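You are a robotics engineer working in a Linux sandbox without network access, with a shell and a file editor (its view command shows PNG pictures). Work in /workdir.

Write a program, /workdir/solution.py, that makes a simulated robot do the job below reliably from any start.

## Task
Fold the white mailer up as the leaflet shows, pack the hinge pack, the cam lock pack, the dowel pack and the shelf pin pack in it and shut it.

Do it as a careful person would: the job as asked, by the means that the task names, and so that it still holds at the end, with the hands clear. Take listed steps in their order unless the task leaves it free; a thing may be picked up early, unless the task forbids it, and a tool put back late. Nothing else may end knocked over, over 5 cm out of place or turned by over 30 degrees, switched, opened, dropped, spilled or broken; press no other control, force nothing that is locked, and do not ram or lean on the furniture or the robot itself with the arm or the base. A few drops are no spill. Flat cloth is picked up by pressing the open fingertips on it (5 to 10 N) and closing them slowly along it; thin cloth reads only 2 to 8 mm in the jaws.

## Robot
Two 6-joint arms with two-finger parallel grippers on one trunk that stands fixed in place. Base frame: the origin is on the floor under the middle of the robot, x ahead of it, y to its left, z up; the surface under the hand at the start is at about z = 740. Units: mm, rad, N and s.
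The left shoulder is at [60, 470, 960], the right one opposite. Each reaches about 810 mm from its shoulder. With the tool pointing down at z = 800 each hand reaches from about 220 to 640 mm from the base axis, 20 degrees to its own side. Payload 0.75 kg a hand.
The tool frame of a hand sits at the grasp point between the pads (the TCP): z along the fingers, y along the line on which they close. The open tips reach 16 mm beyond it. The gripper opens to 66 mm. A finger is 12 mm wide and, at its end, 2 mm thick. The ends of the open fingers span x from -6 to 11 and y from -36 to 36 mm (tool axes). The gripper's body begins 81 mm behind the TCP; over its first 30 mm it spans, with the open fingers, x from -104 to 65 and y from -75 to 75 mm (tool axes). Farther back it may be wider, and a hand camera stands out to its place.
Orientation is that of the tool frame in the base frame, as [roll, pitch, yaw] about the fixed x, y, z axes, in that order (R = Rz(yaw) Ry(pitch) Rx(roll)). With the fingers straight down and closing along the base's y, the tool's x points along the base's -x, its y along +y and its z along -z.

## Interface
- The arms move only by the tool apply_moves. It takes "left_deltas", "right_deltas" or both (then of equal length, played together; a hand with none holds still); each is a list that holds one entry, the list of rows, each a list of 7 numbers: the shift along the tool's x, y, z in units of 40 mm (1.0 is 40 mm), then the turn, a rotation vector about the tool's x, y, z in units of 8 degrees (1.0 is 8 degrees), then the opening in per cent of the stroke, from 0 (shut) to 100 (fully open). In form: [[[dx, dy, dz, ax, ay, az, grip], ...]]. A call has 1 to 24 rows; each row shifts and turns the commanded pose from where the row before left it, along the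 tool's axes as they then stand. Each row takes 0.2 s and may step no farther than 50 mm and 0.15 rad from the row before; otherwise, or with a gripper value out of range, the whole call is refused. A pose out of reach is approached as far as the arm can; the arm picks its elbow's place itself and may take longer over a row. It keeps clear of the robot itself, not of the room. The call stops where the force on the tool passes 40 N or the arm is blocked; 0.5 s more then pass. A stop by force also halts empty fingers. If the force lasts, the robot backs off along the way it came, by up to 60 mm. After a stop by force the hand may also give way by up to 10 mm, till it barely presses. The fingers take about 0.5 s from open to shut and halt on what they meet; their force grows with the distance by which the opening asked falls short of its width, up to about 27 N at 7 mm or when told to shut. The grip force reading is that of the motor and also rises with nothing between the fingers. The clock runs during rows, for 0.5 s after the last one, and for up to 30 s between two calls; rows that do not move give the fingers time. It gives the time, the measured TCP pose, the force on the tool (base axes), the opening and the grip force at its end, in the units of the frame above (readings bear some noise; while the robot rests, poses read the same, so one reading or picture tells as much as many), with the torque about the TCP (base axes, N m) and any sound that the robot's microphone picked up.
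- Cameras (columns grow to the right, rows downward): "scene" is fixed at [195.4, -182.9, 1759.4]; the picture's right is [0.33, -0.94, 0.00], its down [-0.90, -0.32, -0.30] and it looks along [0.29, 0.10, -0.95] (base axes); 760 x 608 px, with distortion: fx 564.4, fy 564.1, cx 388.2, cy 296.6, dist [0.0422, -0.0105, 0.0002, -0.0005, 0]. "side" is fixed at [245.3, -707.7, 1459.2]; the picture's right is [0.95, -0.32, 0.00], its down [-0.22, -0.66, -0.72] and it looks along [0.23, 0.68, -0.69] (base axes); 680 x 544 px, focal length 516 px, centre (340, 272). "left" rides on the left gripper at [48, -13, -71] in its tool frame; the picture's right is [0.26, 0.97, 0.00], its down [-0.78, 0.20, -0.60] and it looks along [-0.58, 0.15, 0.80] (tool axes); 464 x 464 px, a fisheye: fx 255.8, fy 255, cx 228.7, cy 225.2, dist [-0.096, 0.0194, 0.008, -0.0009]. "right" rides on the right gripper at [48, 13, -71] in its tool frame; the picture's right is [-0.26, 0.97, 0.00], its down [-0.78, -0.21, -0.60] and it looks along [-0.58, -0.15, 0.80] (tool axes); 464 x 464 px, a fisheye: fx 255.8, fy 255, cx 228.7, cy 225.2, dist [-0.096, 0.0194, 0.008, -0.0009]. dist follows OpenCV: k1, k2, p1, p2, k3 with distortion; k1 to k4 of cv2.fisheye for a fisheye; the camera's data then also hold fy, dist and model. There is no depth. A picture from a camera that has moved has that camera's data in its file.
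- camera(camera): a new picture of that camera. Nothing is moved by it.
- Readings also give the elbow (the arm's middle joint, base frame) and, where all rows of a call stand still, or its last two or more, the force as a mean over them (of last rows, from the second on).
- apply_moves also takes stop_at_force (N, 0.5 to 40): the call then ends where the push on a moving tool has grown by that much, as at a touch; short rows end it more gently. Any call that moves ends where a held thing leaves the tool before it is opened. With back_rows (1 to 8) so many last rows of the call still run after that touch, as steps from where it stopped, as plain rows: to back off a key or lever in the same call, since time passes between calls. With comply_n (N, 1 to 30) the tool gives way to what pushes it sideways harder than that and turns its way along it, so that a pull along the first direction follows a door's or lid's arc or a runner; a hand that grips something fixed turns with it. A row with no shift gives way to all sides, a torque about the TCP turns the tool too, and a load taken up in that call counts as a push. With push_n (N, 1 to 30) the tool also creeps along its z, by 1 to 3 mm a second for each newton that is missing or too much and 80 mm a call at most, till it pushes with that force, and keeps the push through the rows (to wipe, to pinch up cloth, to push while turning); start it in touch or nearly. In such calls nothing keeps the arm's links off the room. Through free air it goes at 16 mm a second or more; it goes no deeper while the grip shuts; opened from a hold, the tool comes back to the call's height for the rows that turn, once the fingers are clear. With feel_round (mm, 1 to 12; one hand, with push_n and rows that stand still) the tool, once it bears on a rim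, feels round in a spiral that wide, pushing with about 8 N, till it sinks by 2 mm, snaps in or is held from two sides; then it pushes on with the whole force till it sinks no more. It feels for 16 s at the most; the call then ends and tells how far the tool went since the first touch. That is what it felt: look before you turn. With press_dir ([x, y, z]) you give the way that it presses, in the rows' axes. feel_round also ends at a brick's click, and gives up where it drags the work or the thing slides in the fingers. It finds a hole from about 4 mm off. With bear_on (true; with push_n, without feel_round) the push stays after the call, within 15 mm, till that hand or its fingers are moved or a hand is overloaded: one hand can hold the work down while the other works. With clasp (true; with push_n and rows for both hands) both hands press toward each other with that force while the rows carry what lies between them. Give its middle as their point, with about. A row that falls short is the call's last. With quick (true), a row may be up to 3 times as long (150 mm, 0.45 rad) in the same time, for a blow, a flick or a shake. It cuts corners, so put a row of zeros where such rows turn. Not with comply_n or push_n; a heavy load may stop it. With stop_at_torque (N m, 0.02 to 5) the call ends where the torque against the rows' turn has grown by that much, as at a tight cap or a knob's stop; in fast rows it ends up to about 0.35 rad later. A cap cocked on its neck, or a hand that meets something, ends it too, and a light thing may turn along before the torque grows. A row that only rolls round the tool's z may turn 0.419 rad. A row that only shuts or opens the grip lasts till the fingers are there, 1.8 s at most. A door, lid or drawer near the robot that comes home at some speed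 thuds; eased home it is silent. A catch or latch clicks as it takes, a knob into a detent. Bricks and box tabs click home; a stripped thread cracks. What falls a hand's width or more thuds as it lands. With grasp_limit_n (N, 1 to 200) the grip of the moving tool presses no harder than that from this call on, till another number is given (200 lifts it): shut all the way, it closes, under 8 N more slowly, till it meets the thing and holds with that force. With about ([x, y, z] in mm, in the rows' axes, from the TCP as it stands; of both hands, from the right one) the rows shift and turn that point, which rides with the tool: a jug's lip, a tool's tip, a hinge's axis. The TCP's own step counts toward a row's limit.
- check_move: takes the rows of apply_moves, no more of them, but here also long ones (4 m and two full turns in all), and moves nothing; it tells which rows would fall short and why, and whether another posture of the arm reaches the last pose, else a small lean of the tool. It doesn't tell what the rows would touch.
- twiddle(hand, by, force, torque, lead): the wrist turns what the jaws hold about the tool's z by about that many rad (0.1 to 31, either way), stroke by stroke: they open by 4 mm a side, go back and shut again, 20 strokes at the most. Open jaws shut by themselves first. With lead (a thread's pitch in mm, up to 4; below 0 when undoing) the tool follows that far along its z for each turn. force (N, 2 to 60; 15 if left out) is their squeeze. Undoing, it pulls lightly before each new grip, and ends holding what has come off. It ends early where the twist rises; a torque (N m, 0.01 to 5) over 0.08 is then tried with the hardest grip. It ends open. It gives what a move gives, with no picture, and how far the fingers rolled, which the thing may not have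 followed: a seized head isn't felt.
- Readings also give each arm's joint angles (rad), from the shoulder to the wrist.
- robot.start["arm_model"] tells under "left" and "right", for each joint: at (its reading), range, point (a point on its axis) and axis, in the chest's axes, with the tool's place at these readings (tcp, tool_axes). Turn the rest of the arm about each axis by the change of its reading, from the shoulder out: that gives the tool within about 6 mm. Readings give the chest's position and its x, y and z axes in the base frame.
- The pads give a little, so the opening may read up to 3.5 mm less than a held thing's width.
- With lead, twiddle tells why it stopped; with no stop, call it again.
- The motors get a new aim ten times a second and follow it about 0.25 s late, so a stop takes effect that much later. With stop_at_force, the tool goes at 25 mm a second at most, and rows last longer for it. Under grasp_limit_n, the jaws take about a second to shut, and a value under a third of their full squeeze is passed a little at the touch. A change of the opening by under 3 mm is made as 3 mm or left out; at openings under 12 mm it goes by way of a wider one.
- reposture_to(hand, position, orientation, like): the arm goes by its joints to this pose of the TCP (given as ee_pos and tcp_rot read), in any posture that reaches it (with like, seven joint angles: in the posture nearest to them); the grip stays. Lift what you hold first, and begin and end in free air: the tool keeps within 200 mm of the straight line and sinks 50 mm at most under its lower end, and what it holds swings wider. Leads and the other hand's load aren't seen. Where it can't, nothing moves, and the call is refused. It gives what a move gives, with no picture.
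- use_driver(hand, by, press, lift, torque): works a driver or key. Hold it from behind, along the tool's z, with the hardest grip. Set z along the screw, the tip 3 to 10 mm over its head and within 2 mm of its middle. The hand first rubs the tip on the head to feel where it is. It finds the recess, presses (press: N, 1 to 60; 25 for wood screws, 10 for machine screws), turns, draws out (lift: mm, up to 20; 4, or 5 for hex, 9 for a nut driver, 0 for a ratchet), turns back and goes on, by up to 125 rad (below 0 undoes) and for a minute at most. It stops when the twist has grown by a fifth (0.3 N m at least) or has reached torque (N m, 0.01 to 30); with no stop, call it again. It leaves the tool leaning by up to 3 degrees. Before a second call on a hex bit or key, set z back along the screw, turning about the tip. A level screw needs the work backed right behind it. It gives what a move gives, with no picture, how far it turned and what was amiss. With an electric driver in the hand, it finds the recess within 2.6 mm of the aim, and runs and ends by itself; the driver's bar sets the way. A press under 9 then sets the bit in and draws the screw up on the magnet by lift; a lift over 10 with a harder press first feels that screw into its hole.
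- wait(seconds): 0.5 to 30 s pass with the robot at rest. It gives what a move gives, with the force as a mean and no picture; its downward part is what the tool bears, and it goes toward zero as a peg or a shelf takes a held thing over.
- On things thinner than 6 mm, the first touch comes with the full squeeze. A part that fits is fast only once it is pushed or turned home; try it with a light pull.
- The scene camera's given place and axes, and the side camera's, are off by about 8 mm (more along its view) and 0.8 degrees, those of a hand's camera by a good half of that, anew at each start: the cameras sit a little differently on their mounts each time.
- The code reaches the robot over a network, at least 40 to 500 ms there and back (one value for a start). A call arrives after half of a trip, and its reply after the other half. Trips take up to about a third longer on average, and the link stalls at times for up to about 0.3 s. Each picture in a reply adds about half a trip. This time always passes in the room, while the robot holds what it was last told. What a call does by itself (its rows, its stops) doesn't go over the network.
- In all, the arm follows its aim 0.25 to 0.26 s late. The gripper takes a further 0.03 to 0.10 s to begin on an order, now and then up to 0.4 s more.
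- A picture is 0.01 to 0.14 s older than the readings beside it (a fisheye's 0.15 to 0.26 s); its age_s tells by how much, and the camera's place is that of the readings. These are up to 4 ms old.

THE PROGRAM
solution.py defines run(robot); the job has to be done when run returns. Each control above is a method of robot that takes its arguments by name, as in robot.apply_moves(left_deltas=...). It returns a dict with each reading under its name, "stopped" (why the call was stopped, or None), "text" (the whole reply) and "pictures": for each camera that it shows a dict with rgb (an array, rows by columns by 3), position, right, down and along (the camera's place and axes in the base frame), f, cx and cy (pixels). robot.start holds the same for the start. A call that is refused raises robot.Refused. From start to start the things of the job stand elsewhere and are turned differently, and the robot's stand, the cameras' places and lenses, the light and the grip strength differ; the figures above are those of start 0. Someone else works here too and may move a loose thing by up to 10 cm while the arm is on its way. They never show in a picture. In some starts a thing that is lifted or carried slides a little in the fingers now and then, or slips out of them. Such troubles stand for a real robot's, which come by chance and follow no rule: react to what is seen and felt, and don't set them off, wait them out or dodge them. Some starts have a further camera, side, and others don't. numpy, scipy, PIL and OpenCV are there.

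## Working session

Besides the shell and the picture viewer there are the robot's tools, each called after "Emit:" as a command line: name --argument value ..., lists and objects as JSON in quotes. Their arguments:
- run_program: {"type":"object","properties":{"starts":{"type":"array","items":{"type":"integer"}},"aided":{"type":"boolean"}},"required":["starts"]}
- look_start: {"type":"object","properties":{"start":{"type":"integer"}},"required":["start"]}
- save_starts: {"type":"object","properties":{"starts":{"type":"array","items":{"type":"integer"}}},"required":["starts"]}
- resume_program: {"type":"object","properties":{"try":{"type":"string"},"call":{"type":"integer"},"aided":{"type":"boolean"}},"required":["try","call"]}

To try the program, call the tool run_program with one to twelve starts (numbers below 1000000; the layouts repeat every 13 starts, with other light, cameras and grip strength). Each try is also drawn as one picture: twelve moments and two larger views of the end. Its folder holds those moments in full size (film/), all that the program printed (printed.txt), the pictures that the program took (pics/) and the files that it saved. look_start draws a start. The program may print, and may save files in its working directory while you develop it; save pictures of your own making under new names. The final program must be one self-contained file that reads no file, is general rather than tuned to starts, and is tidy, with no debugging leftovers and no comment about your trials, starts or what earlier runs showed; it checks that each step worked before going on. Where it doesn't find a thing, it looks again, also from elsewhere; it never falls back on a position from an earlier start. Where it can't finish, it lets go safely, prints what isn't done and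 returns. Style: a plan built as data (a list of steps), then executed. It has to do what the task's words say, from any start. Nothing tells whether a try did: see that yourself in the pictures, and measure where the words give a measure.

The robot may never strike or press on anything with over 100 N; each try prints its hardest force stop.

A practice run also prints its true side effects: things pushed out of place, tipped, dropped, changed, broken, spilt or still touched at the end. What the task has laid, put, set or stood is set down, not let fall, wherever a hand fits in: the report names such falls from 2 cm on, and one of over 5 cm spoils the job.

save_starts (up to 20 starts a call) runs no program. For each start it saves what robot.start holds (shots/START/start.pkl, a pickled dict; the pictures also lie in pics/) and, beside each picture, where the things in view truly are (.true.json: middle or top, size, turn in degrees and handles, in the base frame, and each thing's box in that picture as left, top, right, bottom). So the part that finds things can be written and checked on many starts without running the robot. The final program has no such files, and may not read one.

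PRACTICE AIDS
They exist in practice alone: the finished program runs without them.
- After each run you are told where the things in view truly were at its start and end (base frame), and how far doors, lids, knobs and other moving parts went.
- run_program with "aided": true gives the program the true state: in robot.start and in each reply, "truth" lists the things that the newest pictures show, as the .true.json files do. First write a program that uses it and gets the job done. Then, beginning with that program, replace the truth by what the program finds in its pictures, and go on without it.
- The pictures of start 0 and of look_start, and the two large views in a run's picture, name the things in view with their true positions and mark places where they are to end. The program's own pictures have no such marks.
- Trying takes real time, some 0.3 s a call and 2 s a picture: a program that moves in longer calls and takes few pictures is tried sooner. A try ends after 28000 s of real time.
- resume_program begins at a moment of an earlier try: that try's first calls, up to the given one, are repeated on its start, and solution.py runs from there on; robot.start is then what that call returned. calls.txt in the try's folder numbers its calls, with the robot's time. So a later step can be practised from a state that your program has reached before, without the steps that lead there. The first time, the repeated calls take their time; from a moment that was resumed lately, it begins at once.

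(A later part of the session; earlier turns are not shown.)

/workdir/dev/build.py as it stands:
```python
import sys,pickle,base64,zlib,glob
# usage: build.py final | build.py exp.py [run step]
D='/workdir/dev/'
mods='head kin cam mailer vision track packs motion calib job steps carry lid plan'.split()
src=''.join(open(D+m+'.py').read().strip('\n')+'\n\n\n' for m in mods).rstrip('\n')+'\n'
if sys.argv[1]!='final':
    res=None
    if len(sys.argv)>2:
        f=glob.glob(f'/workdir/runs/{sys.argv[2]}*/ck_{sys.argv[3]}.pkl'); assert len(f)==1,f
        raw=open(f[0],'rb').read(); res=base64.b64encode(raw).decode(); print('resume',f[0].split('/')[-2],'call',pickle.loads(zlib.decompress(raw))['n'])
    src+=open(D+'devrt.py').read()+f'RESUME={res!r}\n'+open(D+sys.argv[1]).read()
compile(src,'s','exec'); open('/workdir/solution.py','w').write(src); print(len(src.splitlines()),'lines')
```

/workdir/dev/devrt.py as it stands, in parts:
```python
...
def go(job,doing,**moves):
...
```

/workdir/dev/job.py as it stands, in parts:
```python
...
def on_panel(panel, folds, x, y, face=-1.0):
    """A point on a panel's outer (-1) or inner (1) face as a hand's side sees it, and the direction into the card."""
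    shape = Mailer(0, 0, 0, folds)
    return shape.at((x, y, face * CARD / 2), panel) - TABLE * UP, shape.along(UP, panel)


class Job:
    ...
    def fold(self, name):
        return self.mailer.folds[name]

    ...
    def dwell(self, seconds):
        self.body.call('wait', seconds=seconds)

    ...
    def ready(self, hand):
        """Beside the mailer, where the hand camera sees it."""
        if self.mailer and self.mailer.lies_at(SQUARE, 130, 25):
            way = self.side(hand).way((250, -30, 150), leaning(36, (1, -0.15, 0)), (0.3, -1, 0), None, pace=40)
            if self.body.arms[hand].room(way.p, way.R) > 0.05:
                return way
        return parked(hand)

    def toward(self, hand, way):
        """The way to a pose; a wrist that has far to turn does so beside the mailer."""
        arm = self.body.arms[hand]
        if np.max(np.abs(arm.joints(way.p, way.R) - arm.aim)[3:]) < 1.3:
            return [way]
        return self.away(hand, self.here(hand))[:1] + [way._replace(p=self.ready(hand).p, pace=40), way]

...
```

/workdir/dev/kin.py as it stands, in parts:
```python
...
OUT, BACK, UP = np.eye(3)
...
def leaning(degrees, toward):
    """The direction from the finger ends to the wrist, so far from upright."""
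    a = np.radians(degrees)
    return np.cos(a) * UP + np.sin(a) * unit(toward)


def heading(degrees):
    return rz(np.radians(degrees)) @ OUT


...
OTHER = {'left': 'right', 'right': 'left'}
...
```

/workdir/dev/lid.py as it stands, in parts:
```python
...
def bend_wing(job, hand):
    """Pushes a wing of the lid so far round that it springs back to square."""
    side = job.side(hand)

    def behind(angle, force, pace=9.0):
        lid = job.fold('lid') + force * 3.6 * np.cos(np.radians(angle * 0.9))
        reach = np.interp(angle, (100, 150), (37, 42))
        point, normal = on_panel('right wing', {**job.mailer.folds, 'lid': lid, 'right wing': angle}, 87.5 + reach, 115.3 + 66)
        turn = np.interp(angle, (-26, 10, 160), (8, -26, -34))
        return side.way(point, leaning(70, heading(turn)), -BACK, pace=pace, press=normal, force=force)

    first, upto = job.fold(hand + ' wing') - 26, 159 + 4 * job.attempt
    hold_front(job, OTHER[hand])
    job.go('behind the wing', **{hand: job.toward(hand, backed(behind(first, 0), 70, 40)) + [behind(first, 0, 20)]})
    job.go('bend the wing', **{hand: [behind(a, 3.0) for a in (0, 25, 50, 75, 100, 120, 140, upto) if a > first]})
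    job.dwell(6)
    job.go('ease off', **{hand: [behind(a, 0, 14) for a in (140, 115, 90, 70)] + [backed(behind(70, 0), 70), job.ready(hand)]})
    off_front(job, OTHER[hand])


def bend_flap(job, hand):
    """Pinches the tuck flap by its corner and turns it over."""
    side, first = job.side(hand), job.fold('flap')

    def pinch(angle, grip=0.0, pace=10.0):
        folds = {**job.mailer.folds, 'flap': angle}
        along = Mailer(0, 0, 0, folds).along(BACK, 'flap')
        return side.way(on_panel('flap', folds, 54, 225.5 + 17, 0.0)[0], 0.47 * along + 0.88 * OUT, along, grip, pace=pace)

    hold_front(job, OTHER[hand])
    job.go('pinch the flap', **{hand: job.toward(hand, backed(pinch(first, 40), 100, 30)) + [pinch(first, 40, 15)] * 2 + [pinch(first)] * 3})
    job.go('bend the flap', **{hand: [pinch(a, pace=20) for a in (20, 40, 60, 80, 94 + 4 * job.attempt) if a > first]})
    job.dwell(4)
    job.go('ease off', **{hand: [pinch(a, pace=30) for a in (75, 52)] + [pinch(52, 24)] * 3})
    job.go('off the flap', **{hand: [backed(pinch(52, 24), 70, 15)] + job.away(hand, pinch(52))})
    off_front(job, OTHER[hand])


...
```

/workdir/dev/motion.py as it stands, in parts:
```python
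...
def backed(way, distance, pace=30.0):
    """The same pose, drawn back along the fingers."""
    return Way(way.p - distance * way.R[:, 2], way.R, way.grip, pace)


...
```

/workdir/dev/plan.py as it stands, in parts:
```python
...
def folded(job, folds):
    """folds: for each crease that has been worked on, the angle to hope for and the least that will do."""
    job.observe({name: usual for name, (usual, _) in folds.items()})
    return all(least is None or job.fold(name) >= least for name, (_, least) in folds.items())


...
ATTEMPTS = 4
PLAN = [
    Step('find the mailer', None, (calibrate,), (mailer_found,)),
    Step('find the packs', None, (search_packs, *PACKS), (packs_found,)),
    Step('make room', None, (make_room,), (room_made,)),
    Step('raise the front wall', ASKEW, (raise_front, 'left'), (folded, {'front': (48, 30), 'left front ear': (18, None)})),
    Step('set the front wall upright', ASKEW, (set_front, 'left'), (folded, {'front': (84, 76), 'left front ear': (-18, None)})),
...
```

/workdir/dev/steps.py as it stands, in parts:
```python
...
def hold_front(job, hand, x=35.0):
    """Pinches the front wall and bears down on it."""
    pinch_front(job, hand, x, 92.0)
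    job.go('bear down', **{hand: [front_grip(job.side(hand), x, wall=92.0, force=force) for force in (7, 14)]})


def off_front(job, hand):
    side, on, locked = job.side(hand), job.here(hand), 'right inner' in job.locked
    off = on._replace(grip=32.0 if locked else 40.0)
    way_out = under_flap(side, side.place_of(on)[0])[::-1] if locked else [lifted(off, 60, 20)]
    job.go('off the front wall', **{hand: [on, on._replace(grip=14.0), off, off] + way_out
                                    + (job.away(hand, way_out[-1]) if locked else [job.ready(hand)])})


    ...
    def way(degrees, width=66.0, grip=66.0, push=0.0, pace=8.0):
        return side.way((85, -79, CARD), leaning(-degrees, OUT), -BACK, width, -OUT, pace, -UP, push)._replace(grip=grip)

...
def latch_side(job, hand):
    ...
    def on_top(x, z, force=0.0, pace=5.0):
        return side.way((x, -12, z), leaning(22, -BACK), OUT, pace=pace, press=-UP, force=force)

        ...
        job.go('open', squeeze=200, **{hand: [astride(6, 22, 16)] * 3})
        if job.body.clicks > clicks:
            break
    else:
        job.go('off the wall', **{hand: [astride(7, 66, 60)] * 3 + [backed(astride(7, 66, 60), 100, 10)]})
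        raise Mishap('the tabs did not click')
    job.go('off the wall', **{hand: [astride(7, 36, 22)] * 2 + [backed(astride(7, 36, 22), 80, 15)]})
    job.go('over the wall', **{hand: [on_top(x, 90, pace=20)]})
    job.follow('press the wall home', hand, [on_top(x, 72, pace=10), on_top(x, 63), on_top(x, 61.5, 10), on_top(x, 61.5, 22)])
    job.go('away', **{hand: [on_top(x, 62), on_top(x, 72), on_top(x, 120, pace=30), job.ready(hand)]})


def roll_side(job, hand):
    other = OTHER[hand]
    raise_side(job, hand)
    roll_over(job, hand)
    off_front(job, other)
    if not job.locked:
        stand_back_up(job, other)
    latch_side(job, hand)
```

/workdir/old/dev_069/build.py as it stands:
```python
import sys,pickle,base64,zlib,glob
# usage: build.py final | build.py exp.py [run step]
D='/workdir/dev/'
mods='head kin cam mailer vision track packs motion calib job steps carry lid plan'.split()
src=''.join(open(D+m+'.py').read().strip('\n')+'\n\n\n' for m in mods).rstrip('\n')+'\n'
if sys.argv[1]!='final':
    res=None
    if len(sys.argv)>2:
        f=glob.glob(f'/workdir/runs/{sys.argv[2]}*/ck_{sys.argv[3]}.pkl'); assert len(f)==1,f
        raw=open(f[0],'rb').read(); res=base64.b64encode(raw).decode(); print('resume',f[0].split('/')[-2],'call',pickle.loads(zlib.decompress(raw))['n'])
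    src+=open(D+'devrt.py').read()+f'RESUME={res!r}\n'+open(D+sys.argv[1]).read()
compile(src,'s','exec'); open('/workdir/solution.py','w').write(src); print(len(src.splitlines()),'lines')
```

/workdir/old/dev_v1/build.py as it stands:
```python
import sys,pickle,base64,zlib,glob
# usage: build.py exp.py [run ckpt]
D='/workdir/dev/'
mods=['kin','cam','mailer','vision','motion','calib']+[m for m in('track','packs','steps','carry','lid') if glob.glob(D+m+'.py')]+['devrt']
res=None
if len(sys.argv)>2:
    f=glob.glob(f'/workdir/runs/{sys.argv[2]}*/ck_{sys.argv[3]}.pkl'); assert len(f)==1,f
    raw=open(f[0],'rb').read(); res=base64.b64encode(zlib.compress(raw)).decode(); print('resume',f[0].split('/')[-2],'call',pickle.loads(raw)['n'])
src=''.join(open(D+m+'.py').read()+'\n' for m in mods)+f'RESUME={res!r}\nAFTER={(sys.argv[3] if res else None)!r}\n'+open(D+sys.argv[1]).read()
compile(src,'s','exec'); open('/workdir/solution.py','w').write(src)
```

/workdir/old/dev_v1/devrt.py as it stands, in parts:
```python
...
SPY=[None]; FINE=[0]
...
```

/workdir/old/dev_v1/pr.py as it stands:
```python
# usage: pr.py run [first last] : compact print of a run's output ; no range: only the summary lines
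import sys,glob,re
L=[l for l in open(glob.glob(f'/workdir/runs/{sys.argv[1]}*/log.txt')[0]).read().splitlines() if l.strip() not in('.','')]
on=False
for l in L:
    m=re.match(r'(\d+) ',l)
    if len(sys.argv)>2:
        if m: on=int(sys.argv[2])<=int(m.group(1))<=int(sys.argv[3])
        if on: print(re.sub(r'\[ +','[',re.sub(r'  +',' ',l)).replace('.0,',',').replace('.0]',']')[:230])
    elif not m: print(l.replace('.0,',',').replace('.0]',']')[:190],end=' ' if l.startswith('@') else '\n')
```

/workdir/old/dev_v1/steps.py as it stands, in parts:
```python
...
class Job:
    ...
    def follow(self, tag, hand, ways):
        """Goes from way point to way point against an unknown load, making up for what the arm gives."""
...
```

```bash
cd /workdir; for r in runs/069_* runs/072_* runs/073_*; do echo -n "$(basename $r): "; grep -E "bend the wing|^@14|^@16" $r/log.txt | sed -E 's/ (lbe|lfe|rbe|rfe|lo|ro|ri|li|front|flap)=[0-9]+//g; s/\| [lr] \[[^]]*\] //; s/ o0 M\[[^]]*\] -?[0-9]+ t[0-9]//; s/bend the wing//; s/@1[46] fold the (left|right) wing: call [0-9]+, [0-9]+ s,//' | tr -s ' ' | tr '\n' ';' | cut -c1-330; echo; done; for r in runs/069_* runs/073_*; do echo -n "$(basename $r): "; grep -B4 "^@13" $r/log.txt | grep " see" | cut -c1-120; done
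```

```text
069_start0: 325 e[-0 3 3] F[-5 -4 2] o0 M[366 3 741] -89 t0 lw=160 lt=88 rt=88; attempts 1;355 e[1 6 2] F[ 4 -4 2] o0 M[365 4 741] -90 t0 lt=88 rw=167 rt=88; attempts 1;

069_start10: 325 e[ 1 1 -2] F[-4 -5 2] o0 M[366 -1 741] -88 t0 lw=160 lt=90 rt=91; attempts 1;355 e[4 4 3] F[ 4 -5 3] o0 M[365 0 741] -88 t0 lt=90 rw=158 rt=91; attempts 1;

069_start14: 357 e[-3 3 -1] F[-3 -4 3] o0 M[369 4 741] -90 t0 lw=162 lt=89 rt=87; attempts 1;387 e[2 5 0] F[ 4 -3 1] o0 M[369 4 741] -90 t0 lt=89 rw=161 rt=87; attempts 1;

069_start16: 
069_start2: 322 e[-5 3 4] F[-4 -3 1] o0 M[372 6 741] -89 t0 lw=155 lt=88 rt=83; attempts 1;353 e[1 4 0] F[ 4 -4 2] o0 M[373 6 741] -89 t0 lt=88 rw=163 rt=83; attempts 1;

069_start4: 328 e[-1 2 0] F[-3 -3 1] o0 M[369 -2 741] -89 t0 lw=160 lt=90 rt=90; attempts 1;358 e[3 5 1] F[ 4 -4 2] o0 M[368 -1 741] -88 t0 lt=90 rw=162 rt=90; attempts 1;

069_start6: 323 e[-2 5 3] F[-4 -4 2] o0 M[367 3 741] -90 t0 lw=161 lt=88 rt=90; attempts 1;355 e[1 4 4] F[ 4 -5 3] o0 M[365 4 741] -89 t0 lt=88 rw=161 rt=90; attempts 1;

069_start8: 303 e[-17 23 6] F[-8 -2 2] o0 M[379 -4 741] -94 t0 lw=53 lt=90 lid=16 rt=88;317 e[-1 4 4] F[-4 -4 2] o0 M[364 4 741] -86 t0 lw=162 lt=90 lid=2 rt=88; attempts 2;347 e[ 2 8 -4] F[ 3 -4 3] o0 M[358 4 741] -84 t0 lt=89 rw=167 rt=88; attempts 1;

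072_start16: 
073_start33: 342 e[-2 5 1] F[-4 -4 2] o0 M[376 4 741] -89 t0 lw=160 lt=90 rt=90; attempts 1;372 e[2 7 3] F[ 4 -5 2] o0 M[378 4 741] -90 t0 lt=90 rw=165 rt=90; attempts 1;

073_start34: 324 e[-3 5 0] F[-3 -4 2] o0 M[367 3 741] -89 t0 lw=163 lt=91 rt=92; attempts 1;354 e[-0 8 -3] F[ 3 -3 2] o0 M[373 2 741] -89 t0 lt=90 rw=164 rt=92; attempts 1;

073_start35: 313 e[-2 7 4] F[-4 -4 3] o0 M[380 4 741] -90 t0 lw=164 lt=90 rt=90; attempts 1;343 e[ 4 6 -1] F[ 4 -4 2] o0 M[386 2 741] -91 t0 lt=90 rw=157 rt=90; attempts 1;

073_start36: 324 e[0 6 4] F[-4 -3 1] o0 M[378 7 741] -90 t0 lw=163 lt=91 rt=92; attempts 1;355 e[-1 4 1] F[ 3 -5 2] o0 M[383 7 741] -90 t0 lt=91 rw=164 rt=92; attempts 1;

073_start37: 331 e[-3 2 -2] F[-3 -3 2] o0 M[377 3 741] -89 t0 lw=158 lt=90 rt=90; attempts 1;363 e[3 5 1] F[ 3 -4 2] o0 M[379 3 741] -89 t0 lt=90 rw=159 rt=90; attempts 1;

073_start38: 327 e[-1 2 2] F[-4 -3 2] o0 M[372 1 741] -90 t0 lw=159 lt=91 lid=2 rt=90; attempts 1;358 e[3 5 2] F[ 4 -4 3] o0 M[372 0 741] -90 t0 lt=91 rw=162 rt=89; attempts 1;

073_start39: 349 e[-21 26 3] F[-13 -3 4] o0 M[372 -14 742] -96 t0 lw=53 lt=84 lid=16 rt=91;363 e[3 1 5] F[-3 -3 2] o0 M[357 -2 741] -86 t0 lw=26 lt=84 lid=6 rt=91;378 e[-1 3 3] F[-4 -4 2] o0 M[357 -2 741] -86 t0 lw=22 lt=84 lid=4 rt=91;393 e[-0 2 0] F[-3 -6 3] o0 M[359 -2 741] -86 t0 lw=172 lt=84 rt=91; attempts 4;424 e[5 4 3] F[ 4 -4 2] o0 

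073_start40: 321 e[-3 5 1] F[-4 -5 3] o0 M[369 -1 741] -90 t0 lw=160 lt=90 rt=90; attempts 1;351 e[1 4 4] F[ 4 -3 3] o0 M[372 -1 741] -90 t0 lt=90 rw=156 rt=90; attempts 1;

073_start41: 328 e[-1 4 4] F[-3 -4 1] o0 M[361 4 741] -89 t0 lw=161 lt=90 rt=90; attempts 1;358 e[5 3 1] F[ 4 -4 2] o0 M[364 4 741] -89 t0 lt=90 rw=155 rt=90; attempts 1;

073_start42: 371 e[0 6 2] F[-4 -4 2] o0 M[363 -2 741] -90 t0 lw=163 lt=89 rt=89; attempts 1;403 e[3 5 5] F[ 4 -4 3] o0 M[367 -1 741] -90 t0 lt=89 rw=158 rt=89; attempts 1;

069_start0:   see 319 c0.54 M(365 2 -90) off(1 -0 0.2) lid=8
069_start10:   see 317 c0.57 M(366 0 -89) off(2 2 0.1) lid=7
069_start14:   see 351 c0.55 M(369 0 -90) off(-1 -3 -0.3) lid=8
069_start16: 069_start2:   see 316 c0.60 M(371 5 -89) off(1 -1 -0.4) lid=9
069_start4:   see 320 c0.55 M(368 -1 -89) off(-1 1 -0.4) lid=8
069_start6:   see 316 c0.58 M(368 2 -90) off(1 -1 0.3) lid=8
069_start8:   see 297 c0.58 M(370 4 -89) off(-8 0 -0.3) lid=15
073_start33:   see 336 c0.53 M(373 3 -89) off(-0 -0 0.7) lid=7
073_start34:   see 316 c0.53 M(367 3 -89) off(-0 0 0.5) lid=8
073_start35:   see 307 c0.49 M(381 2 -90) off(2 -1 -0.4) lid=7
073_start36:   see 318 c0.57 M(378 7 -90) off(0 -0 0.1) lid=7
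073_start37:   see 325 c0.59 M(373 2 -90) off(-2 0 0.4) lid=7
073_start38:   see 321 c0.53 M(372 2 -90) off(1 2 0.5) lid=8
073_start39:   see 341 c0.55 M(364 -3 -90) off(1 1 -0.0) lid=7 lt=90/81! li=90/98!
073_start40:   see 315 c0.56 M(368 -2 -90) off(-2 -1 -0.3) lid=8
073_start41:   see 321 c0.55 M(364 4 -89) off(2 0 -0.4) lid=8
073_start42:   see 364 c0.46 M(364 -2 -90) off(2 -0 0.1) lid=8
```

```bash
cd /workdir; cat > dev/e1.py <<'E'
LAST_STEP=14; ATTEMPTS=1
SPLIT={'bend the wing'}
E
python3 dev/build.py e1.py 073_start39 13
```

```text
resume 073_start39 call 341
1953 lines
```

Emit:
resume_program --try "073_start39" --call 341 --aided true

```text
start 39: the program ran to its end; ended at 930 s after 21 calls; force stops 0; side effects: none; picture: runs/074_start39/film.png
truly, at the start (base frame, mm): white mailer middle [339.0, -84.0, 741.0], turned -121.0 degrees; hinge pack middle [683.0, 164.0, 751.0], turned 13.0 degrees; white mailer inside top [342.0, -86.0, 743.0], turned -121.0 degrees; cam lock pack middle [479.0, 331.0, 749.0], turned 121.0 degrees; dowel pack middle [385.0, -405.0, 749.0], turned -13.0 degrees; shelf pin pack middle [567.0, -364.0, 748.0], turned 8.0 degrees; white mailer left front ear middle [329.0, 62.0, 741.0], turned to -0.0 degrees (shut 90.0, open 0.0); white mailer left wall top middle [423.0, 53.0, 741.0], turned to 0.0 degrees (shut 90.0, open 0.0); white mailer left inner wall middle [440.0, 81.0, 741.0], turned to 0.0 degrees (shut 90.0, open 0.0); white mailer left outer wall middle [406.0, 25.0, 741.0], turned to -0.0 degrees (shut 90.0, open 0.0); white mailer front wall middle [266.0, -39.0, 741.0], turned to 0.0 degrees (shut 90.0, open 0.0); white mailer left back ear middle [474.0, -26.0, 741.0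], turned to 0.0 degrees (shut 90.0, open 0.0); white mailer right back ear middle [348.0, -231.0, 741.0], turned to 0.0 degrees (shut 90.0, open 0.0); white mailer right outer wall middle [272.0, -193.0, 741.0], turned to -0.0 degrees (shut 90.0, open 0.0); white mailer right lid wing middle [428.0, -266.0, 741.0], turned to 0.0 degrees (shut 90.0, open 0.0); white mailer back wall middle [412.0, -129.0, 741.0], turned to -0.0 degrees (shut 90.0, open 0.0)
truly, at the end (base frame, mm): white mailer middle [355.0, -1.0, 741.0], turned -86.0 degrees; hinge pack middle [359.0, 27.0, 754.0], turned 4.0 degrees; white mailer inside top [359.0, -1.0, 743.0], turned -86.0 degrees; cam lock pack middle [354.0, -33.0, 752.0], turned 4.0 degrees; dowel pack middle [354.0, 27.0, 774.0], turned -177.0 degrees; shelf pin pack middle [360.0, -33.0, 769.0], turned 4.0 degrees; white mailer left lid wing middle [383.0, 107.0, 854.0], turned to 29.4 degrees (shut 90.0, open 0.0); white mailer right lid wing middle [409.0, -106.0, 855.0], turned to 0.9 degrees (shut 90.0, open 0.0); white mailer left wall top middle [348.0, 94.0, 801.0], turned to 84.6 degrees (shut 90.0, open 0.0); white mailer right wall top middle [362.0, -96.0, 800.0], turned to 90.7 degrees (shut 90.0, open 0.0); white mailer left outer wall middle [348.0, 97.0, 771.0], turned to 89.6 degrees (shut 90.0, open 0.0); white mailer right outer wall middle [362.0, -99.0, 771.0], turned to 89.5 degrees (shut 90.0, open 0.0); white mailer right front ear middle [331.0, -98.0, 769.0], turned to 89.5 degrees (shut 90.0, open 0.0); white mailer left inner wall middle [348.0, 90.0, 772.0], turned to 94.7 degrees (shut 90.0, open 0.0); white mailer left front ear middle [317.0, 91.0, 769.0], turned to 89.5 degrees (shut 90.0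, open 0.0); white mailer left back ear middle [379.0, 96.0, 769.0], turned to 89.5 degrees (shut 90.0, open 0.0)
truly, parts that move: white mailer left front ear turns from 90 (shut) to 0 (open) degrees: -0 at the start, -40.6 to 141.5 on the way, 89.5 at the end; white mailer left wall top turns from 90 (shut) to 0 (open) degrees: 0 at the start, -0.9 to 94.4 on the way, 84.6 at the end; white mailer left inner wall turns from 90 (shut) to 0 (open) degrees: 0 at the start, 0 to 109.4 on the way, 94.7 at the end; white mailer left outer wall turns from 90 (shut) to 0 (open) degrees: -0 at the start, -0.2 to 90.5 on the way, 89.6 at the end; white mailer front wall turns from 90 (shut) to 0 (open) degrees: 0 at the start, 0 to 143.6 on the way, 91.3 at the end; white mailer left back ear turns from 90 (shut) to 0 (open) degrees: 0 at the start, -6.8 to 136.7 on the way, 89.5 at the end; white mailer right back ear turns from 90 (shut) to 0 (open) degrees: 0 at the start, -1 to 132 on the way, 89.5 at the end; white mailer right outer wall turns from 90 (shut) to 0 (open) degrees: -0 at the start, -0 to 90.4 on the way, 89.5 at the end
UNFINISHED at 14 fold the left wing it did not work in 1 attempts
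```

```bash
cd /workdir; python3 dev/pr.py '074_start39' 340 400 | sed -E 's/ (lbe|lfe|rbe|rfe|lo|ro|rt|ri|front)=[0-9]+//g' | cut -c1-200
```

```text
== 074_start39
344 pinch the front wall | r [33 -55 40] e[-2 0 2] F[0 -1 2] o2 M[364 -4 741] -90 t0 back=89 lid=8
345 bear down | r [32 -55 40] e[-3 0 2] F[0 1 19] o2 M[364 -4 741] -90 t0 back=89 lid=8
346 behind the wing | l [-118 71 128] e[0 0 -1] F[-3 -5 2] o0 M[364 -4 741] -90 t0 back=89 lt=81
347 bend the wing | l [-125 34 119] e[-1 -8 -6] F[2 7 -2] o0 M[363 -4 742] -90 t0 lw=18 lt=81
348 bend the wing | l [-126 23 118] e[-2 -5 -2] F[0 7 -3] o0 M[363 -4 742] -90 t0 li=98 lw=30 lt=82
349 bend the wing | l [-121 17 119] e[-5 0 2] F[-2 6 -2] o0 M[363 -4 742] -90 t0 li=96 lw=42 lt=83
350 bend the wing | l [-109 24 124] e[-7 14 6] F[-8 2 3] o0 M[363 -4 742] -90 t1 li=95 lw=45 lt=84
351 bend the wing | l [-97 34 129] e[-13 22 8] F[-9 3 4] o0 M[363 -4 742] -90 t0 lw=43 lt=84
352 bend the wing | l [-89 43 128] e[-19 25 5] F[-14 -1 4] o0 M[364 -5 742] -90 t0 lw=42 lt=84 lid=17
353 bend the wing | l [-81 54 129] e[-22 28 3] F[-14 0 4] o0 M[368 -10 742] -93 t0 lw=47 lt=84 lid=16
354 bend the wing | l [-72 66 129] e[-22 27 3] F[-12 -2 4] o0 M[371 -13 741] -95 t0 lw=54 lt=84 lid=15
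356 ease off | l [-251 -30 154] e[-1 0 4] F[0 4 -1] o0 M[352 0 741] -84 t0 back=91 lid=9
358 off the front wall | r [249 -29 151] e[-1 1 1] F[-3 3 -1] o32 M[355 -1 741] -86 t0 li=95 lw=29 lt=85
 see 362 c0.55 M(357 0 -86) off(2 1 0.1) lid=11 lw=33/29
UNFINISHED at 14 fold the left wing it did not work in 1 attempts
```

```bash
cd /workdir; python3 dev/pr.py '073_start39' @7 62 | sed -E 's/ (lbe|lfe|rbe|rfe|lid)=[0-9]+//g' | cut -c1-200; for r in runs/069_* runs/073_*; do echo -n "$(basename $r): "; grep "press the wall home" $r/log.txt | awk 'NR%4==0' | sed -E 's/ (lbe|lfe|rbe|rfe|lo|ro|front|flap|back|lid)=[0-9]+//g; s/press the wall home//; s/ o[0-9]+ M\[[^]]*\] -?[0-9]+ t[0-9]//' | tr -s ' ' | tr '\n' ';' | cut -c1-330; echo; done
```

```text
== 073_start39
215 pinch the front wall | r [52 -57 38] e[0 2 0] F[-3 2 5] o2 M[370 0 741] -90 t0 back=75 front=85
216 lift the mailer | r [52 -51 58] e[0 0 1] F[6 -4 1] o2 M[369 1 752] -90 t10 back=75 front=85
217 under the side flap | l [-185 -36 30] e[-1 2 -2] F[-2 -3 3] o60 M[368 1 752] -90 t10 front=86
218 set the mailer down | r [52 -56 37] e[0 0 0] F[0 0 15] o2 M[368 0 742] -90 t0 front=90 li=2 lo=6 lt=3
219 lift the side flap | l [-76 -32 131] e[4 -2 2] F[-5 -4 1] o60 M[368 0 741] -90 t0 front=91 li=6 lo=89 lt=7
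221 ease off | l [-252 -32 151] e[-2 -2 1] F[1 3 -1] o60 M[368 0 741] -90 t0 back=75 front=91
223 behind the side flap | l [-225 -11 35] e[-5 -3 -4] F[1 1 2] o50 M[368 0 741] -90 t0 back=75 front=91 lo=48
224 roll | l [-115 -9 87] e[2 -1 -1] F[-5 -2 1] o50 M[368 0 741] -90 t0 front=91 li=8 lo=90 lt=10
225 roll | l [-93 -11 53] e[-3 -3 -6] F[-4 0 7] o46 M[368 0 741] -90 t0 front=91 li=39 lo=90 lt=63
227 off the front wall | r [250 -30 150] e[0 0 0] F[-3 3 0] o40 M[368 0 741] -90 t0 back=76 front=91 li=43 lo=90 lt=63
228 stand the back wall up | r [61 33 200] e[1 3 0] F[-4 6 0] o0 M[365 -1 741] -92 t0 front=88 li=41 lo=90 lt=65
229 off the lid | r [249 -28 150] e[-1 2 0] F[-2 3 -1] o0 M[364 -1 741] -92 t0 back=86 front=88 li=41 lo=90 lt=66
230 down the inner wall | l [-79 -7 12] e[0 1 -1] F[-5 -3 3] o42 M[366 0 741] -92 t0 back=85 front=87 li=51 lo=88 lt=94
231 squeeze | l [-96 -11 14] e[-1 -3 1] F[5 2 -3] o8 M[365 1 742] -91 t0 back=85 front=87 li=109 lo=90 lt=71
 [232] ['heard: click, click']
232 stroke | l [-98 -13 2] e[-3 -5 -2] F[-3 -2 20] o9 M[365 3 741] -90 t0 back=88 front=88 li=99 lo=90 lt=81
233 open | l [-92 -9 3] e[1 -1 -3] F[-5 -3 2] o22 M[368 -4 741] -90 t0 back=88 front=88 li=98 lo=90 lt=81
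234 off the wall | l [-88 -22 90] e[2 2 5] F[-1 -1 -4] o36 M[368 -4 741] -90 t0 back=88 front=88 li=98 lo=90 lt=81
236 over the wall | l [-98 -13 91] e[-3 -1 0] F[4 3 -2] o0 M[368 -4 741] -90 t0 back=88 front=88 li=98 lo=90 lt=81
237 press the wall home | l [-100 -14 69] e[-5 -2 -3] F[1 1 2] o0 M[368 -4 741] -90 t0 back=88 front=88 li=98 lo=90 lt=81
238 press the wall home | l [-100 -14 61] e[-4 -2 -2] F[-3 -2 4] o0 M[368 -4 741] -90 t0 back=88 front=88 li=98 lo=90 lt=81
239 press the wall home | l [-98 -13 60] e[-3 -1 -2] F[-5 -2 18] o0 M[368 -4 741] -90 t0 back=88 front=88 li=98 lo=90 lt=81
240 press the wall home | l [-98 -13 61] e[-2 -1 -1] F[-10 -3 28] o0 M[368 -4 741] -90 t0 back=88 front=88 li=98 lo=90 lt=81
241 away | l [-251 -32 149] e[-1 -2 -1] F[1 4 -1] o0 M[369 -6 742] -90 t0 lo=90 lt=81
 see 245 c0.56 M(370 -4 -90) off(1 2 -0.1) front=88 back=88/90 lo=90/90 lt=87/81 li=90
@8 roll the left side wall: call 245, 608 s, attempts 1
247 pinch the front wall | l [-55 -62 32] e[-3 -3 -5] F[3 2 7] o2 M[365 -5 742] -89 t0 back=88 front=88 li=98 lo=90 lt=81
248 lift the mailer | l [-50 -52 55] e[2 -1 -2] F[-6 -4 0] o2 M[369 -11 757] -90 t9 back=88 front=88 li=98 lo=90 lt=81
249 under the side flap | r [183 -35 32] e[0 3 -1] F[1 -2 3] o60 M[369 -12 757] -90 t9 front=88 li=98 lo=90 lt=81
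250 set the mailer down | l [-54 -58 32] e[-2 -2 -6] F[4 1 12] o2 M[366 -8 742] -90 t0 front=90 li=98 lo=90 lt=81 ri=3 ro=6 rt=3
251 lift the side flap | r [77 -31 132] e[-3 -1 4] F[3 -3 1] o60 M[365 -8 741] -91 t0 front=90 li=98 lo=90 lt=81 ri=6 rt=7
253 ease off | r [250 -29 150] e[0 1 0] F[-1 4 -1] o60 M[365 -7 741] -91 t0 back=88 front=90 li=98 lo=90 lt=81
255 behind the side flap | r [219 -7 41] e[-1 1 1] F[0 0 2] o50 M[365 -7 741] -91 t0 back=88 front=90 li=98 lo=90 lt=81 ro=48
256 roll | r [114 -9 88] e[-2 -1 0] F[5 -2 1] o49 M[365 -7 741] -91 t0 front=91 li=98 lo=90 lt=81 ri=8 ro=90 rt=11
257 roll | r [92 -11 54] e[2 -3 -5] F[4 -1 4] o46 M[365 -7 741] -91 t0 front=91 li=98 lo=90 lt=81 ri=11 ro=90 rt=84
259 off the front wall | l [-250 -32 151] e[0 -2 1] F[2 4 -1] o40 M[365 -7 741] -91 t0 back=88 front=91 ri=9 ro=90 rt=86
260 down the inner wall | r [78 -7 16] e[-1 1 3] F[4 -2 4] o42 M[366 -6 741] -90 t0 back=88 front=91 li=98 ri=44 ro=90 rt=99
261 squeeze | r [90 -8 18] e[-6 0 5] F[-6 2 0] o8 M[364 -1 742] -90 t1 back=88 front=91 ri=110 ro=90 rt=71
 [262] ['heard: click, click']
262 stroke | r [94 -10 4] e[-1 -2 0] F[-4 1 9] o9 M[363 -5 741] -90 t0 back=89 front=91 ri=98 ro=90 rt=82
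263 open | r [94 -8 5] e[2 0 -1] F[2 -2 1] o22 M[363 -4 741] -90 t0 back=89 front=91 ri=97 ro=90 rt=82
264 off the wall | r [91 -23 85] e[2 1 -1] F[0 0 -3] o36 M[363 -4 741] -90 t0 back=89 front=91 ri=97 ro=90 rt=82
266 over the wall | r [91 -11 91] e[0 1 0] F[-6 3 -1] o0 M[363 -4 741] -90 t0 back=89 front=91 ri=97 ro=90 rt=82
267 press the wall home | r [92 -10 76] e[1 2 3] F[-1 1 1] o0 M[363 -4 741] -90 t0 back=89 front=91 ri=97 ro=90 rt=82
268 press the wall home | r [92 -12 64] e[1 0 0] F[-1 1 3] o0 M[363 -4 741] -90 t0 back=89 front=91 ri=97 ro=90 rt=82
269 press the wall home | r [93 -12 62] e[1 0 0] F[0 3 13] o0 M[363 -4 741] -90 t0 back=89 front=91 ri=95 ro=90 rt=85
270 press the wall home | r [93 -12 62] e[1 0 -1] F[2 4 24] o0 M[363 -4 742] -90 t0 back=89 front=91 ri=90 ro=90 rt=91
271 away | r [251 -30 150] e[1 0 0] F[-2 4 -2] o0 M[363 -5 741] -90 t0 li=98 lo=90 lt=81 ri=88 ro=90 rt=91
 see 275 c0.53 M(364 -3 -90) off(1 2 0.1) front=90 back=90 lt=90/81! li=90/98!/90 ro=89/90 rt=82/91! ri=91/88
@9 roll the right side wall: call 275, 695 s, attempts 1
277 over the pack | l [-360 212 54] e[0 -5 -8] F[1 1 2] o66 M[363 -5 741] -90 t0 front=91 ri=88 ro=90 rt=91
279 grip | l [-360 213 17] e[2 -4 -2] F[2 5 -4] o44 M[363 -5 741] -90 t0 back=89 front=91 ri=88 ro=90 rt=91
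281 carry | l [-26 2 20] e[2 -1 -2] F[-6 -3 2] o44 M[363 -5 741] -90 t0 back=89 front=91 li=98 lo=90 lt=81 ri=88
282 set down | l [-27 1 4] e[1 -2 -6] F[0 0 4] o44 M[363 -5 741] -90 t0 back=89 front=91 li=98 lo=90 lt=81 ri=88
283 let go | l [-26 3 6] e[2 0 -4] F[-4 -2 1] o54 M[363 -4 741] -90 t0 back=89 front=91 li=98 lo=90 lt=81 ri=88
285 out of the tray | l [-250 -33 149] e[0 -3 -1] F[1 4 -2] o54 M[363 -4 741] -90 t0 li=98 lo=90 lt=81 ri=88 ro=90 rt=91
 see 289 c0.56 M(364 -3 -90) off(1 1 0.0) lt=90/81! li=90/98!
@10 pack the hinge pack: call 289, 733 s, attempts 1 h:IN(-29 7 92 l3 s0.59)T[369 23 754] c:(479 330 -59 s1.02)T[479 331 749] d:(378 -418 -13 s0.61)T[378 -420 749] s:(560 -358 -22 s1.11)T[560 -360 748
290 over the pack | l [-336 111 57] e[-2 -4 -5] F[1 1 2] o60 M[363 -4 741] -90 t0 lo=90 lt=81 ri=88 ro=90 rt=91
292 grip | l [-335 113 17] e[-1 -3 -2] F[4 6 -4] o39 M[363 -4 741] -90 t0 lo=90 lt=81 ri=88 ro=90 rt=91
295 carry | l [33 1 22] e[3 -2 1] F[-8 -4 2] o39 M[363 -4 741] -90 t0 back=89 front=91 li=98 ri=88 ro=90 rt=91
296 set down | l [31 0 5] e[1 -3 -5] F[-1 -1 3] o39 M[363 -4 741] -90 t0 back=89 front=91 li=98 ri=88 ro=90 rt=91
069_start0: 221 | l [-94 -13 61] e[-1 -1 -1] F[ 0 3 23] o0 M[368 -3 742] -90 t1 li=92 lt=88;251 | r [ 93 -13 61] e[ 0 -1 -1] F[-1 4 23] o0 M[364 2 741] -90 t0 ri=92 rt=88;

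069_start10: 221 | l [-93 -12 61] e[-1 0 -1] F[ 1 4 23] o0 M[367 -2 743] -89 t1 li=90 lt=90;251 | r [ 96 -13 61] e[ 1 -1 -1] F[ 1 2 22] o0 M[365 -1 743] -89 t1 ri=90 rt=91;

069_start14: 214 | l [-91 -13 61] e[-1 -1 -2] F[-1 1 25] o0 M[371 2 741] -90 t0 li=91 lt=90;247 | r [ 98 -13 61] e[ 1 -1 -2] F[ 2 1 22] o0 M[370 4 741] -90 t0 ri=93 rt=87;

069_start16: 218 | l [-97 -13 61] e[-1 -1 -1] F[-2 1 24] o0 M[369 0 742] -89 t0 li=90 lt=90;

069_start2: 213 | l [-91 -14 61] e[ 1 -2 -2] F[ 2 2 26] o0 M[371 -2 741] -89 t0 li=91 lt=89;243 | r [ 95 -14 61] e[ 2 -2 -1] F[ 6 -2 26] o0 M[369 5 741] -89 t0 ri=96 rt=83;

069_start4: 219 | l [-91 -13 61] e[ 0 -1 -1] F[ 1 2 23] o0 M[372 -5 742] -90 t0 li=90 lt=90;249 | r [ 92 -12 61] e[ 2 0 -2] F[ 0 3 22] o0 M[369 -1 743] -89 t1 ri=89 rt=91;

069_start6: 215 | l [-93 -12 61] e[-0 0 -1] F[ 4 4 23] o0 M[369 -1 741] -90 t0 li=91 lt=90;245 | r [ 94 -12 61] e[ 2 0 -1] F[ 1 3 21] o0 M[367 4 743] -90 t1 ri=90 rt=90;

069_start8: 206 | l [-95 -11 61] e[-1 1 -1] F[ 2 5 21] o0 M[374 -5 743] -89 t1 li=91 lt=89;236 | r [ 92 -13 61] e[ 0 -1 -1] F[-1 1 24] o0 M[378 5 742] -89 t1 ri=91 rt=88;

073_start33: 245 | l [-95 -13 60] e[-2 -1 -2] F[-1 3 24] o0 M[375 0 743] -90 t1 li=90 lt=91;275 | r [ 90 -12 61] e[ 0 0 -1] F[-3 5 25] o0 M[374 4 741] -90 t0 ri=91 rt=90;

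073_start34: 215 | l [-92 -12 62] e[-1 0 -1] F[-1 2 24] o0 M[366 -4 744] -90 t2 li=89 lt=92;245 | r [ 90 -13 61] e[ 1 -1 -1] F[ 1 3 24] o0 M[367 5 743] -90 t1 ri=89 rt=92;

073_start35: 205 | l [-90 -12 62] e[-1 0 -0] F[-2 2 26] o0 M[373 3 742] -90 t1 li=90 lt=91;235 | r [ 92 -11 62] e[-0 1 -0] F[-3 6 25] o0 M[379 6 742] -90 t0 ri=90 rt=90;

073_start36: 227 | l [-95 -14 61] e[-1 -2 -1] F[-0 2 22] o0 M[371 0 745] -90 t2 li=88 lt=92;257 | r [ 92 -13 61] e[ 2 -1 -1] F[ 0 -0 24] o0 M[379 7 745] -90 t2 ri=88 rt=93;

073_start37: 222 | l [-92 -12 61] e[-1 -0 -1] F[ 3 5 22] o0 M[373 -3 741] -89 t0 li=90 lt=90;252 | r [ 91 -13 61] e[-1 -1 -1] F[-3 4 26] o0 M[375 1 741] -89 t0 ri=90 rt=90;

073_start38: 230 | l [-93 -12 61] e[-1 -0 -1] F[-1 3 24] o0 M[369 -5 744] -90 t1 li=89 lt=91;260 | r [ 94 -13 62] e[ 2 -1 -1] F[ 6 -2 32] o0 M[371 -1 741] -90 t0 ri=91 rt=90;

073_start39: 240 | l [-98 -13 61] e[-2 -1 -1] F[-10 -3 28] o0 M[368 -4 741] -90 t0 li=98 lt=81;270 | r [ 93 -12 62] e[ 1 0 -1] F[ 2 4 24] o0 M[363 -4 742] -90 t0 ri=90 rt=91;

073_start40: 214 | l [-90 -12 61] e[-0 0 -1] F[ 5 5 24] o0 M[371 -1 742] -90 t0 li=90 lt=90;244 | r [ 91 -13 61] e[-0 -1 -2] F[-1 4 24] o0 M[369 3 741] -90 t0 ri=91 rt=90;

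073_start41: 218 | l [-94 -12 61] e[-2 0 -1] F[ 1 4 24] o0 M[365 -1 742] -90 t0 li=90 lt=90;248 | r [ 93 -13 61] e[ 0 -1 -1] F[-2 3 23] o0 M[362 4 742] -89 t0 ri=90 rt=90;

073_start42: 220 | l [-94 -15 60] e[-1 -3 -2] F[ 3 3 23] o0 M[366 -6 742] -90 t1 li=90 lt=91;250 | r [ 93 -12 60] e[ 1 -0 -2] F[-3 4 23] o0 M[362 -2 741] -90 t0 ri=91 rt=89;
```

```bash
cd /workdir; cat > dev/e1.py <<'E'
LAST_STEP=14; ATTEMPTS=1
SPLIT={'bend the wing','lean the lid back'}
def bend_wing(job, hand):
    """Pushes a wing of the lid so far round that it springs back to square."""
    side = job.side(hand)

    def behind(angle, force, pace=9.0):
        lid = job.fold('lid') + force * np.interp(angle, (0, 40, 100, 160), (2.4, 1.0, 0.0, -2.9))
        reach = np.interp(angle, (100, 150), (39, 42))
        point, normal = on_panel('right wing', {**job.mailer.folds, 'lid': lid, 'right wing': angle}, 87.5 + reach, 115.3 + np.interp(angle, (75, 120), (56, 66)))
        turn = np.interp(angle, (-26, 10, 160), (8, -26, -34))
        return side.way(point, leaning(70, heading(turn)), -BACK, pace=pace, press=normal, force=force)

    first, upto = job.fold(hand + ' wing') - 26, 159 + 4 * job.attempt
    hold_front(job, OTHER[hand])
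    job.go('behind the wing', **{hand: job.toward(hand, backed(behind(first, 0), 70, 40)) + [behind(first, 0, 20)]})
    job.go('bend the wing', **{hand: [behind(a, 3.0) for a in (0, 25, 50, 75, 100, 120, 140, upto) if a > first]})
    job.dwell(6)
    job.go('ease off', **{hand: [behind(a, 0, 14) for a in (140, 115, 90, 70)] + [backed(behind(70, 0), 70), job.ready(hand)]})
    off_front(job, OTHER[hand])
PLAN[14]=PLAN[14]._replace(action=(bend_wing,'left'))
FINE[0]=0
_tr=tr
def tr(T=None): return _tr(SPY[0].all)
E
python3 dev/build.py e1.py 073_start39 13
```

```text
resume 073_start39 call 341
1975 lines
```

Emit:
resume_program --try "073_start39" --call 341 --aided true

```text
start 39: the program ran to its end; ended at 930 s after 21 calls; force stops 0; side effects: none; picture: runs/075_start39/film.png
truly, at the start (base frame, mm): white mailer middle [339.0, -84.0, 741.0], turned -121.0 degrees; hinge pack middle [683.0, 164.0, 751.0], turned 13.0 degrees; white mailer inside top [342.0, -86.0, 743.0], turned -121.0 degrees; cam lock pack middle [479.0, 331.0, 749.0], turned 121.0 degrees; dowel pack middle [385.0, -405.0, 749.0], turned -13.0 degrees; shelf pin pack middle [567.0, -364.0, 748.0], turned 8.0 degrees; white mailer left front ear middle [329.0, 62.0, 741.0], turned to -0.0 degrees (shut 90.0, open 0.0); white mailer left wall top middle [423.0, 53.0, 741.0], turned to 0.0 degrees (shut 90.0, open 0.0); white mailer left inner wall middle [440.0, 81.0, 741.0], turned to 0.0 degrees (shut 90.0, open 0.0); white mailer left outer wall middle [406.0, 25.0, 741.0], turned to -0.0 degrees (shut 90.0, open 0.0); white mailer front wall middle [266.0, -39.0, 741.0], turned to 0.0 degrees (shut 90.0, open 0.0); white mailer left back ear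 middle [474.0, -26.0, 741.0], turned to 0.0 degrees (shut 90.0, open 0.0); white mailer right back ear middle [348.0, -231.0, 741.0], turned to 0.0 degrees (shut 90.0, open 0.0); white mailer right outer wall middle [272.0, -193.0, 741.0], turned to -0.0 degrees (shut 90.0, open 0.0); white mailer right lid wing middle [428.0, -266.0, 741.0], turned to 0.0 degrees (shut 90.0, open 0.0); white mailer back wall middle [412.0, -129.0, 741.0], turned to -0.0 degrees (shut 90.0, open 0.0)
truly, at the end (base frame, mm): white mailer middle [364.0, -4.0, 741.0], turned -90.0 degrees; hinge pack middle [371.0, 24.0, 754.0], turned 0.0 degrees; white mailer inside top [368.0, -4.0, 743.0], turned -90.0 degrees; cam lock pack middle [361.0, -36.0, 752.0], turned 0.0 degrees; dowel pack middle [365.0, 25.0, 774.0], turned 179.0 degrees; shelf pin pack middle [367.0, -35.0, 769.0], turned 0.0 degrees; white mailer right lid wing middle [416.0, -113.0, 856.0], turned to 0.9 degrees (shut 90.0, open 0.0); white mailer left lid wing middle [395.0, 81.0, 854.0], turned to 95.4 degrees (shut 90.0, open 0.0); white mailer right wall top middle [364.0, -99.0, 800.0], turned to 90.7 degrees (shut 90.0, open 0.0); white mailer left wall top middle [364.0, 91.0, 801.0], turned to 82.7 degrees (shut 90.0, open 0.0); white mailer right outer wall middle [364.0, -103.0, 771.0], turned to 89.5 degrees (shut 90.0, open 0.0); white mailer left outer wall middle [364.0, 94.0, 771.0], turned to 89.6 degrees (shut 90.0, open 0.0); white mailer right inner wall middle [364.0, -95.0, 771.0], turned to 88.6 degrees (shut 90.0, open 0.0); white mailer left inner wall middle [364.0, 87.0, 772.0], turned to 96.6 degrees (shut 90.0, open 0.0); white mailer tuck flap middle [410.0, -4.0, 936.0], turned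 to 0.7 degrees (shut 90.0, open 0.0); white mailer lid middle [417.0, -4.0, 855.0], turned to 5.5 degrees (shut 90.0, open 0.0)
truly, parts that move: white mailer left front ear turns from 90 (shut) to 0 (open) degrees: -0 at the start, -0 to -0 on the way, -0 at the end; white mailer left wall top turns from 90 (shut) to 0 (open) degrees: 0 at the start, 0 to 82.7 on the way, 82.7 at the end; white mailer left inner wall turns from 90 (shut) to 0 (open) degrees: 0 at the start, 0 to 97.8 on the way, 96.6 at the end; white mailer left outer wall turns from 90 (shut) to 0 (open) degrees: -0 at the start, -0 to 90.4 on the way, 89.6 at the end; white mailer front wall turns from 90 (shut) to 0 (open) degrees: 0 at the start, 0 to 91.3 on the way, 91.3 at the end; white mailer left back ear turns from 90 (shut) to 0 (open) degrees: 0 at the start, 0 to 0 on the way, 0 at the end; white mailer right back ear turns from 90 (shut) to 0 (open) degrees: 0 at the start, 0 to 0 on the way, 0 at the end; white mailer right outer wall turns from 90 (shut) to 0 (open) degrees: -0 at the start, -0 to 89.5 on the way, 89.5 at the end
@14 fold the left wing: call 362, 929 s, attempts 1
```

```bash
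cd /workdir; python3 dev/pr.py '075_start39' 340 400 | sed -E 's/ (lbe|lfe|rbe|rfe|lo|ro|rt|ri|front|li)=[0-9]+//g' | cut -c1-200
```

```text
== 075_start39
344 pinch the front wall | r [33 -55 39] e[-2 1 1] F[1 -1 1] o2 M[364 -4 742] -90 t0 back=89 lt=82 lid=7
345 bear down | r [34 -55 38] e[-1 0 1] F[1 -1 16] o2 M[364 -4 741] -90 t0 back=89 lt=82 lid=7
346 behind the wing | l [-120 72 118] e[0 0 -1] F[-2 -4 2] o0 M[364 -4 741] -90 t0 back=89 lt=82 lid=7
347 bend the wing | l [-128 41 111] e[-1 -8 -5] F[2 6 -3] o0 M[364 -4 742] -90 t0 back=91 lw=15 lt=82 lid=15
348 bend the wing | l [-127 28 110] e[-1 -6 -2] F[0 6 -3] o0 M[364 -4 742] -90 t0 back=91 lw=30 lt=82 lid=15
349 bend the wing | l [-120 19 111] e[-3 -2 0] F[-1 6 -2] o0 M[364 -4 742] -90 t0 back=91 lw=45 lt=82 lid=15
350 bend the wing | l [-99 9 110] e[4 -3 -1] F[-5 -2 2] o0 M[364 -4 741] -90 t0 back=91 lw=82 lt=83 lid=10
351 bend the wing | l [-80 9 124] e[4 -1 8] F[-3 -1 -4] o0 M[364 -4 741] -90 t0 back=91 lw=106 lt=83 lid=7
352 bend the wing | l [-67 19 132] e[2 3 9] F[-3 -1 -3] o0 M[364 -4 741] -90 t0 back=91 lw=124 lt=83 lid=4
353 bend the wing | l [-59 30 128] e[-1 4 3] F[-4 -4 2] o0 M[364 -4 741] -90 t0 back=91 lw=141 lt=83 lid=2
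354 bend the wing | l [-51 42 129] e[-1 3 2] F[-4 -5 2] o0 M[364 -4 741] -90 t0 back=91 lw=160 lt=83
356 ease off | l [-251 -33 152] e[-1 -3 2] F[1 4 -2] o0 M[364 -4 741] -90 t0 back=89 lw=162 lt=83 lid=6
358 off the front wall | r [249 -29 150] e[-1 1 0] F[-2 4 -1] o32 M[364 -4 741] -90 t0 back=89 lw=95 lt=83 lid=6
 see 362 c0.54 M(366 -4 -90) off(2 0 0.1) lid=5/6 lt=90/83! lw=96/95
@14 fold the left wing: call 362, 929 s, attempts 1
```

```bash
cd /workdir; python3 - <<'E'
import re
s=open('dev/lid.py').read()
old=s[s.index('def bend_wing'):s.index('def bend_flap')]
new='''def lean_lid_back(job, hand):
    """A lid that leans forward would jam its wing on the side wall."""
    side = job.side(hand)

    def before(angle, force=0.0, pace=10.0):
        point, normal = on_panel('lid', {**job.mailer.folds, 'lid': angle}, 70, 115.3 + 66, 1.0)
        return side.way(point, leaning(70, heading(-32)), -BACK, pace=pace, press=-normal, force=force)

    first = before(job.fold('lid') + 16, pace=20)
    job.go('lean the lid back', **{hand: job.toward(hand, backed(first, 110, 40)) + [first, before(0, 1.5)] + [before(-14, 3)] * 5})
    job.go('off the lid', **{hand: [before(0), first, backed(first, 110)]})
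    job.mailer = job.mailer.folded({'lid': 0.0})


def bend_wing(job, hand):
    """Pushes a wing of the lid so far round that it springs back to square."""
    side = job.side(hand)

    def behind(angle, force, pace=9.0):
        lid = job.fold('lid') + force * np.interp(angle, (0, 40, 100, 160), (2.6, 1.6, 0.0, -2.9))
        reach, height = np.interp(angle, (100, 150), (39, 42)), np.interp(angle, (75, 120), (58, 66))
        point, normal = on_panel('right wing', {**job.mailer.folds, 'lid': lid, 'right wing': angle}, 87.5 + reach, 115.3 + height)
        turn = np.interp(angle, (-26, 10, 160), (8, -26, -34))
        return side.way(point, leaning(70, heading(turn)), -BACK, pace=pace, press=normal, force=force)

    first, upto = job.fold(hand + ' wing') - 26, 159 + 4 * job.attempt
    hold_front(job, OTHER[hand])
    if job.fold('lid') > 5 and job.fold(hand + ' wing') < 12:
        lean_lid_back(job, hand)
    job.go('behind the wing', **{hand: job.toward(hand, backed(behind(first, 0), 70, 40)) + [behind(first, 0, 20)]})
    job.go('bend the wing', **{hand: [behind(a, 3.0) for a in (0, 25, 50, 75, 100, 120, 140, upto) if a > first]})
    job.dwell(6)
    job.go('ease off', **{hand: [behind(a, 0, 14) for a in (140, 115, 90, 70)] + [backed(behind(70, 0), 70), job.ready(hand)]})
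    off_front(job, OTHER[hand])


'''
open('dev/lid.py','w').write(s.replace(old,new))
s=open('dev/steps.py').read()
old=s[s.index("    job.follow('press the wall home'"):s.index("def roll_side")]
new='''    for x in (x, x - 3.5):
        job.follow('press the wall home', hand, [on_top(x, 72, pace=10), on_top(x, 63), on_top(x, 61.5, 10), on_top(x, 61.5, 22)])
        job.go('off the wall', **{hand: [on_top(x, 62), on_top(x, 72)]})
    job.go('away', **{hand: [on_top(x, 120, pace=30), job.ready(hand)]})


'''
open('dev/steps.py','w').write(s.replace(old,new))
E
cat > dev/e1.py <<'E'
LAST_STEP=18; ATTEMPTS=1
SPLIT={'bend the wing','lean the lid back'}
PEEK={}
_tr=tr
def tr(T=None): return _tr(SPY[0].all)
E
python3 dev/build.py e1.py 073_start39 13
```

```text
resume 073_start39 call 341
1974 lines
```

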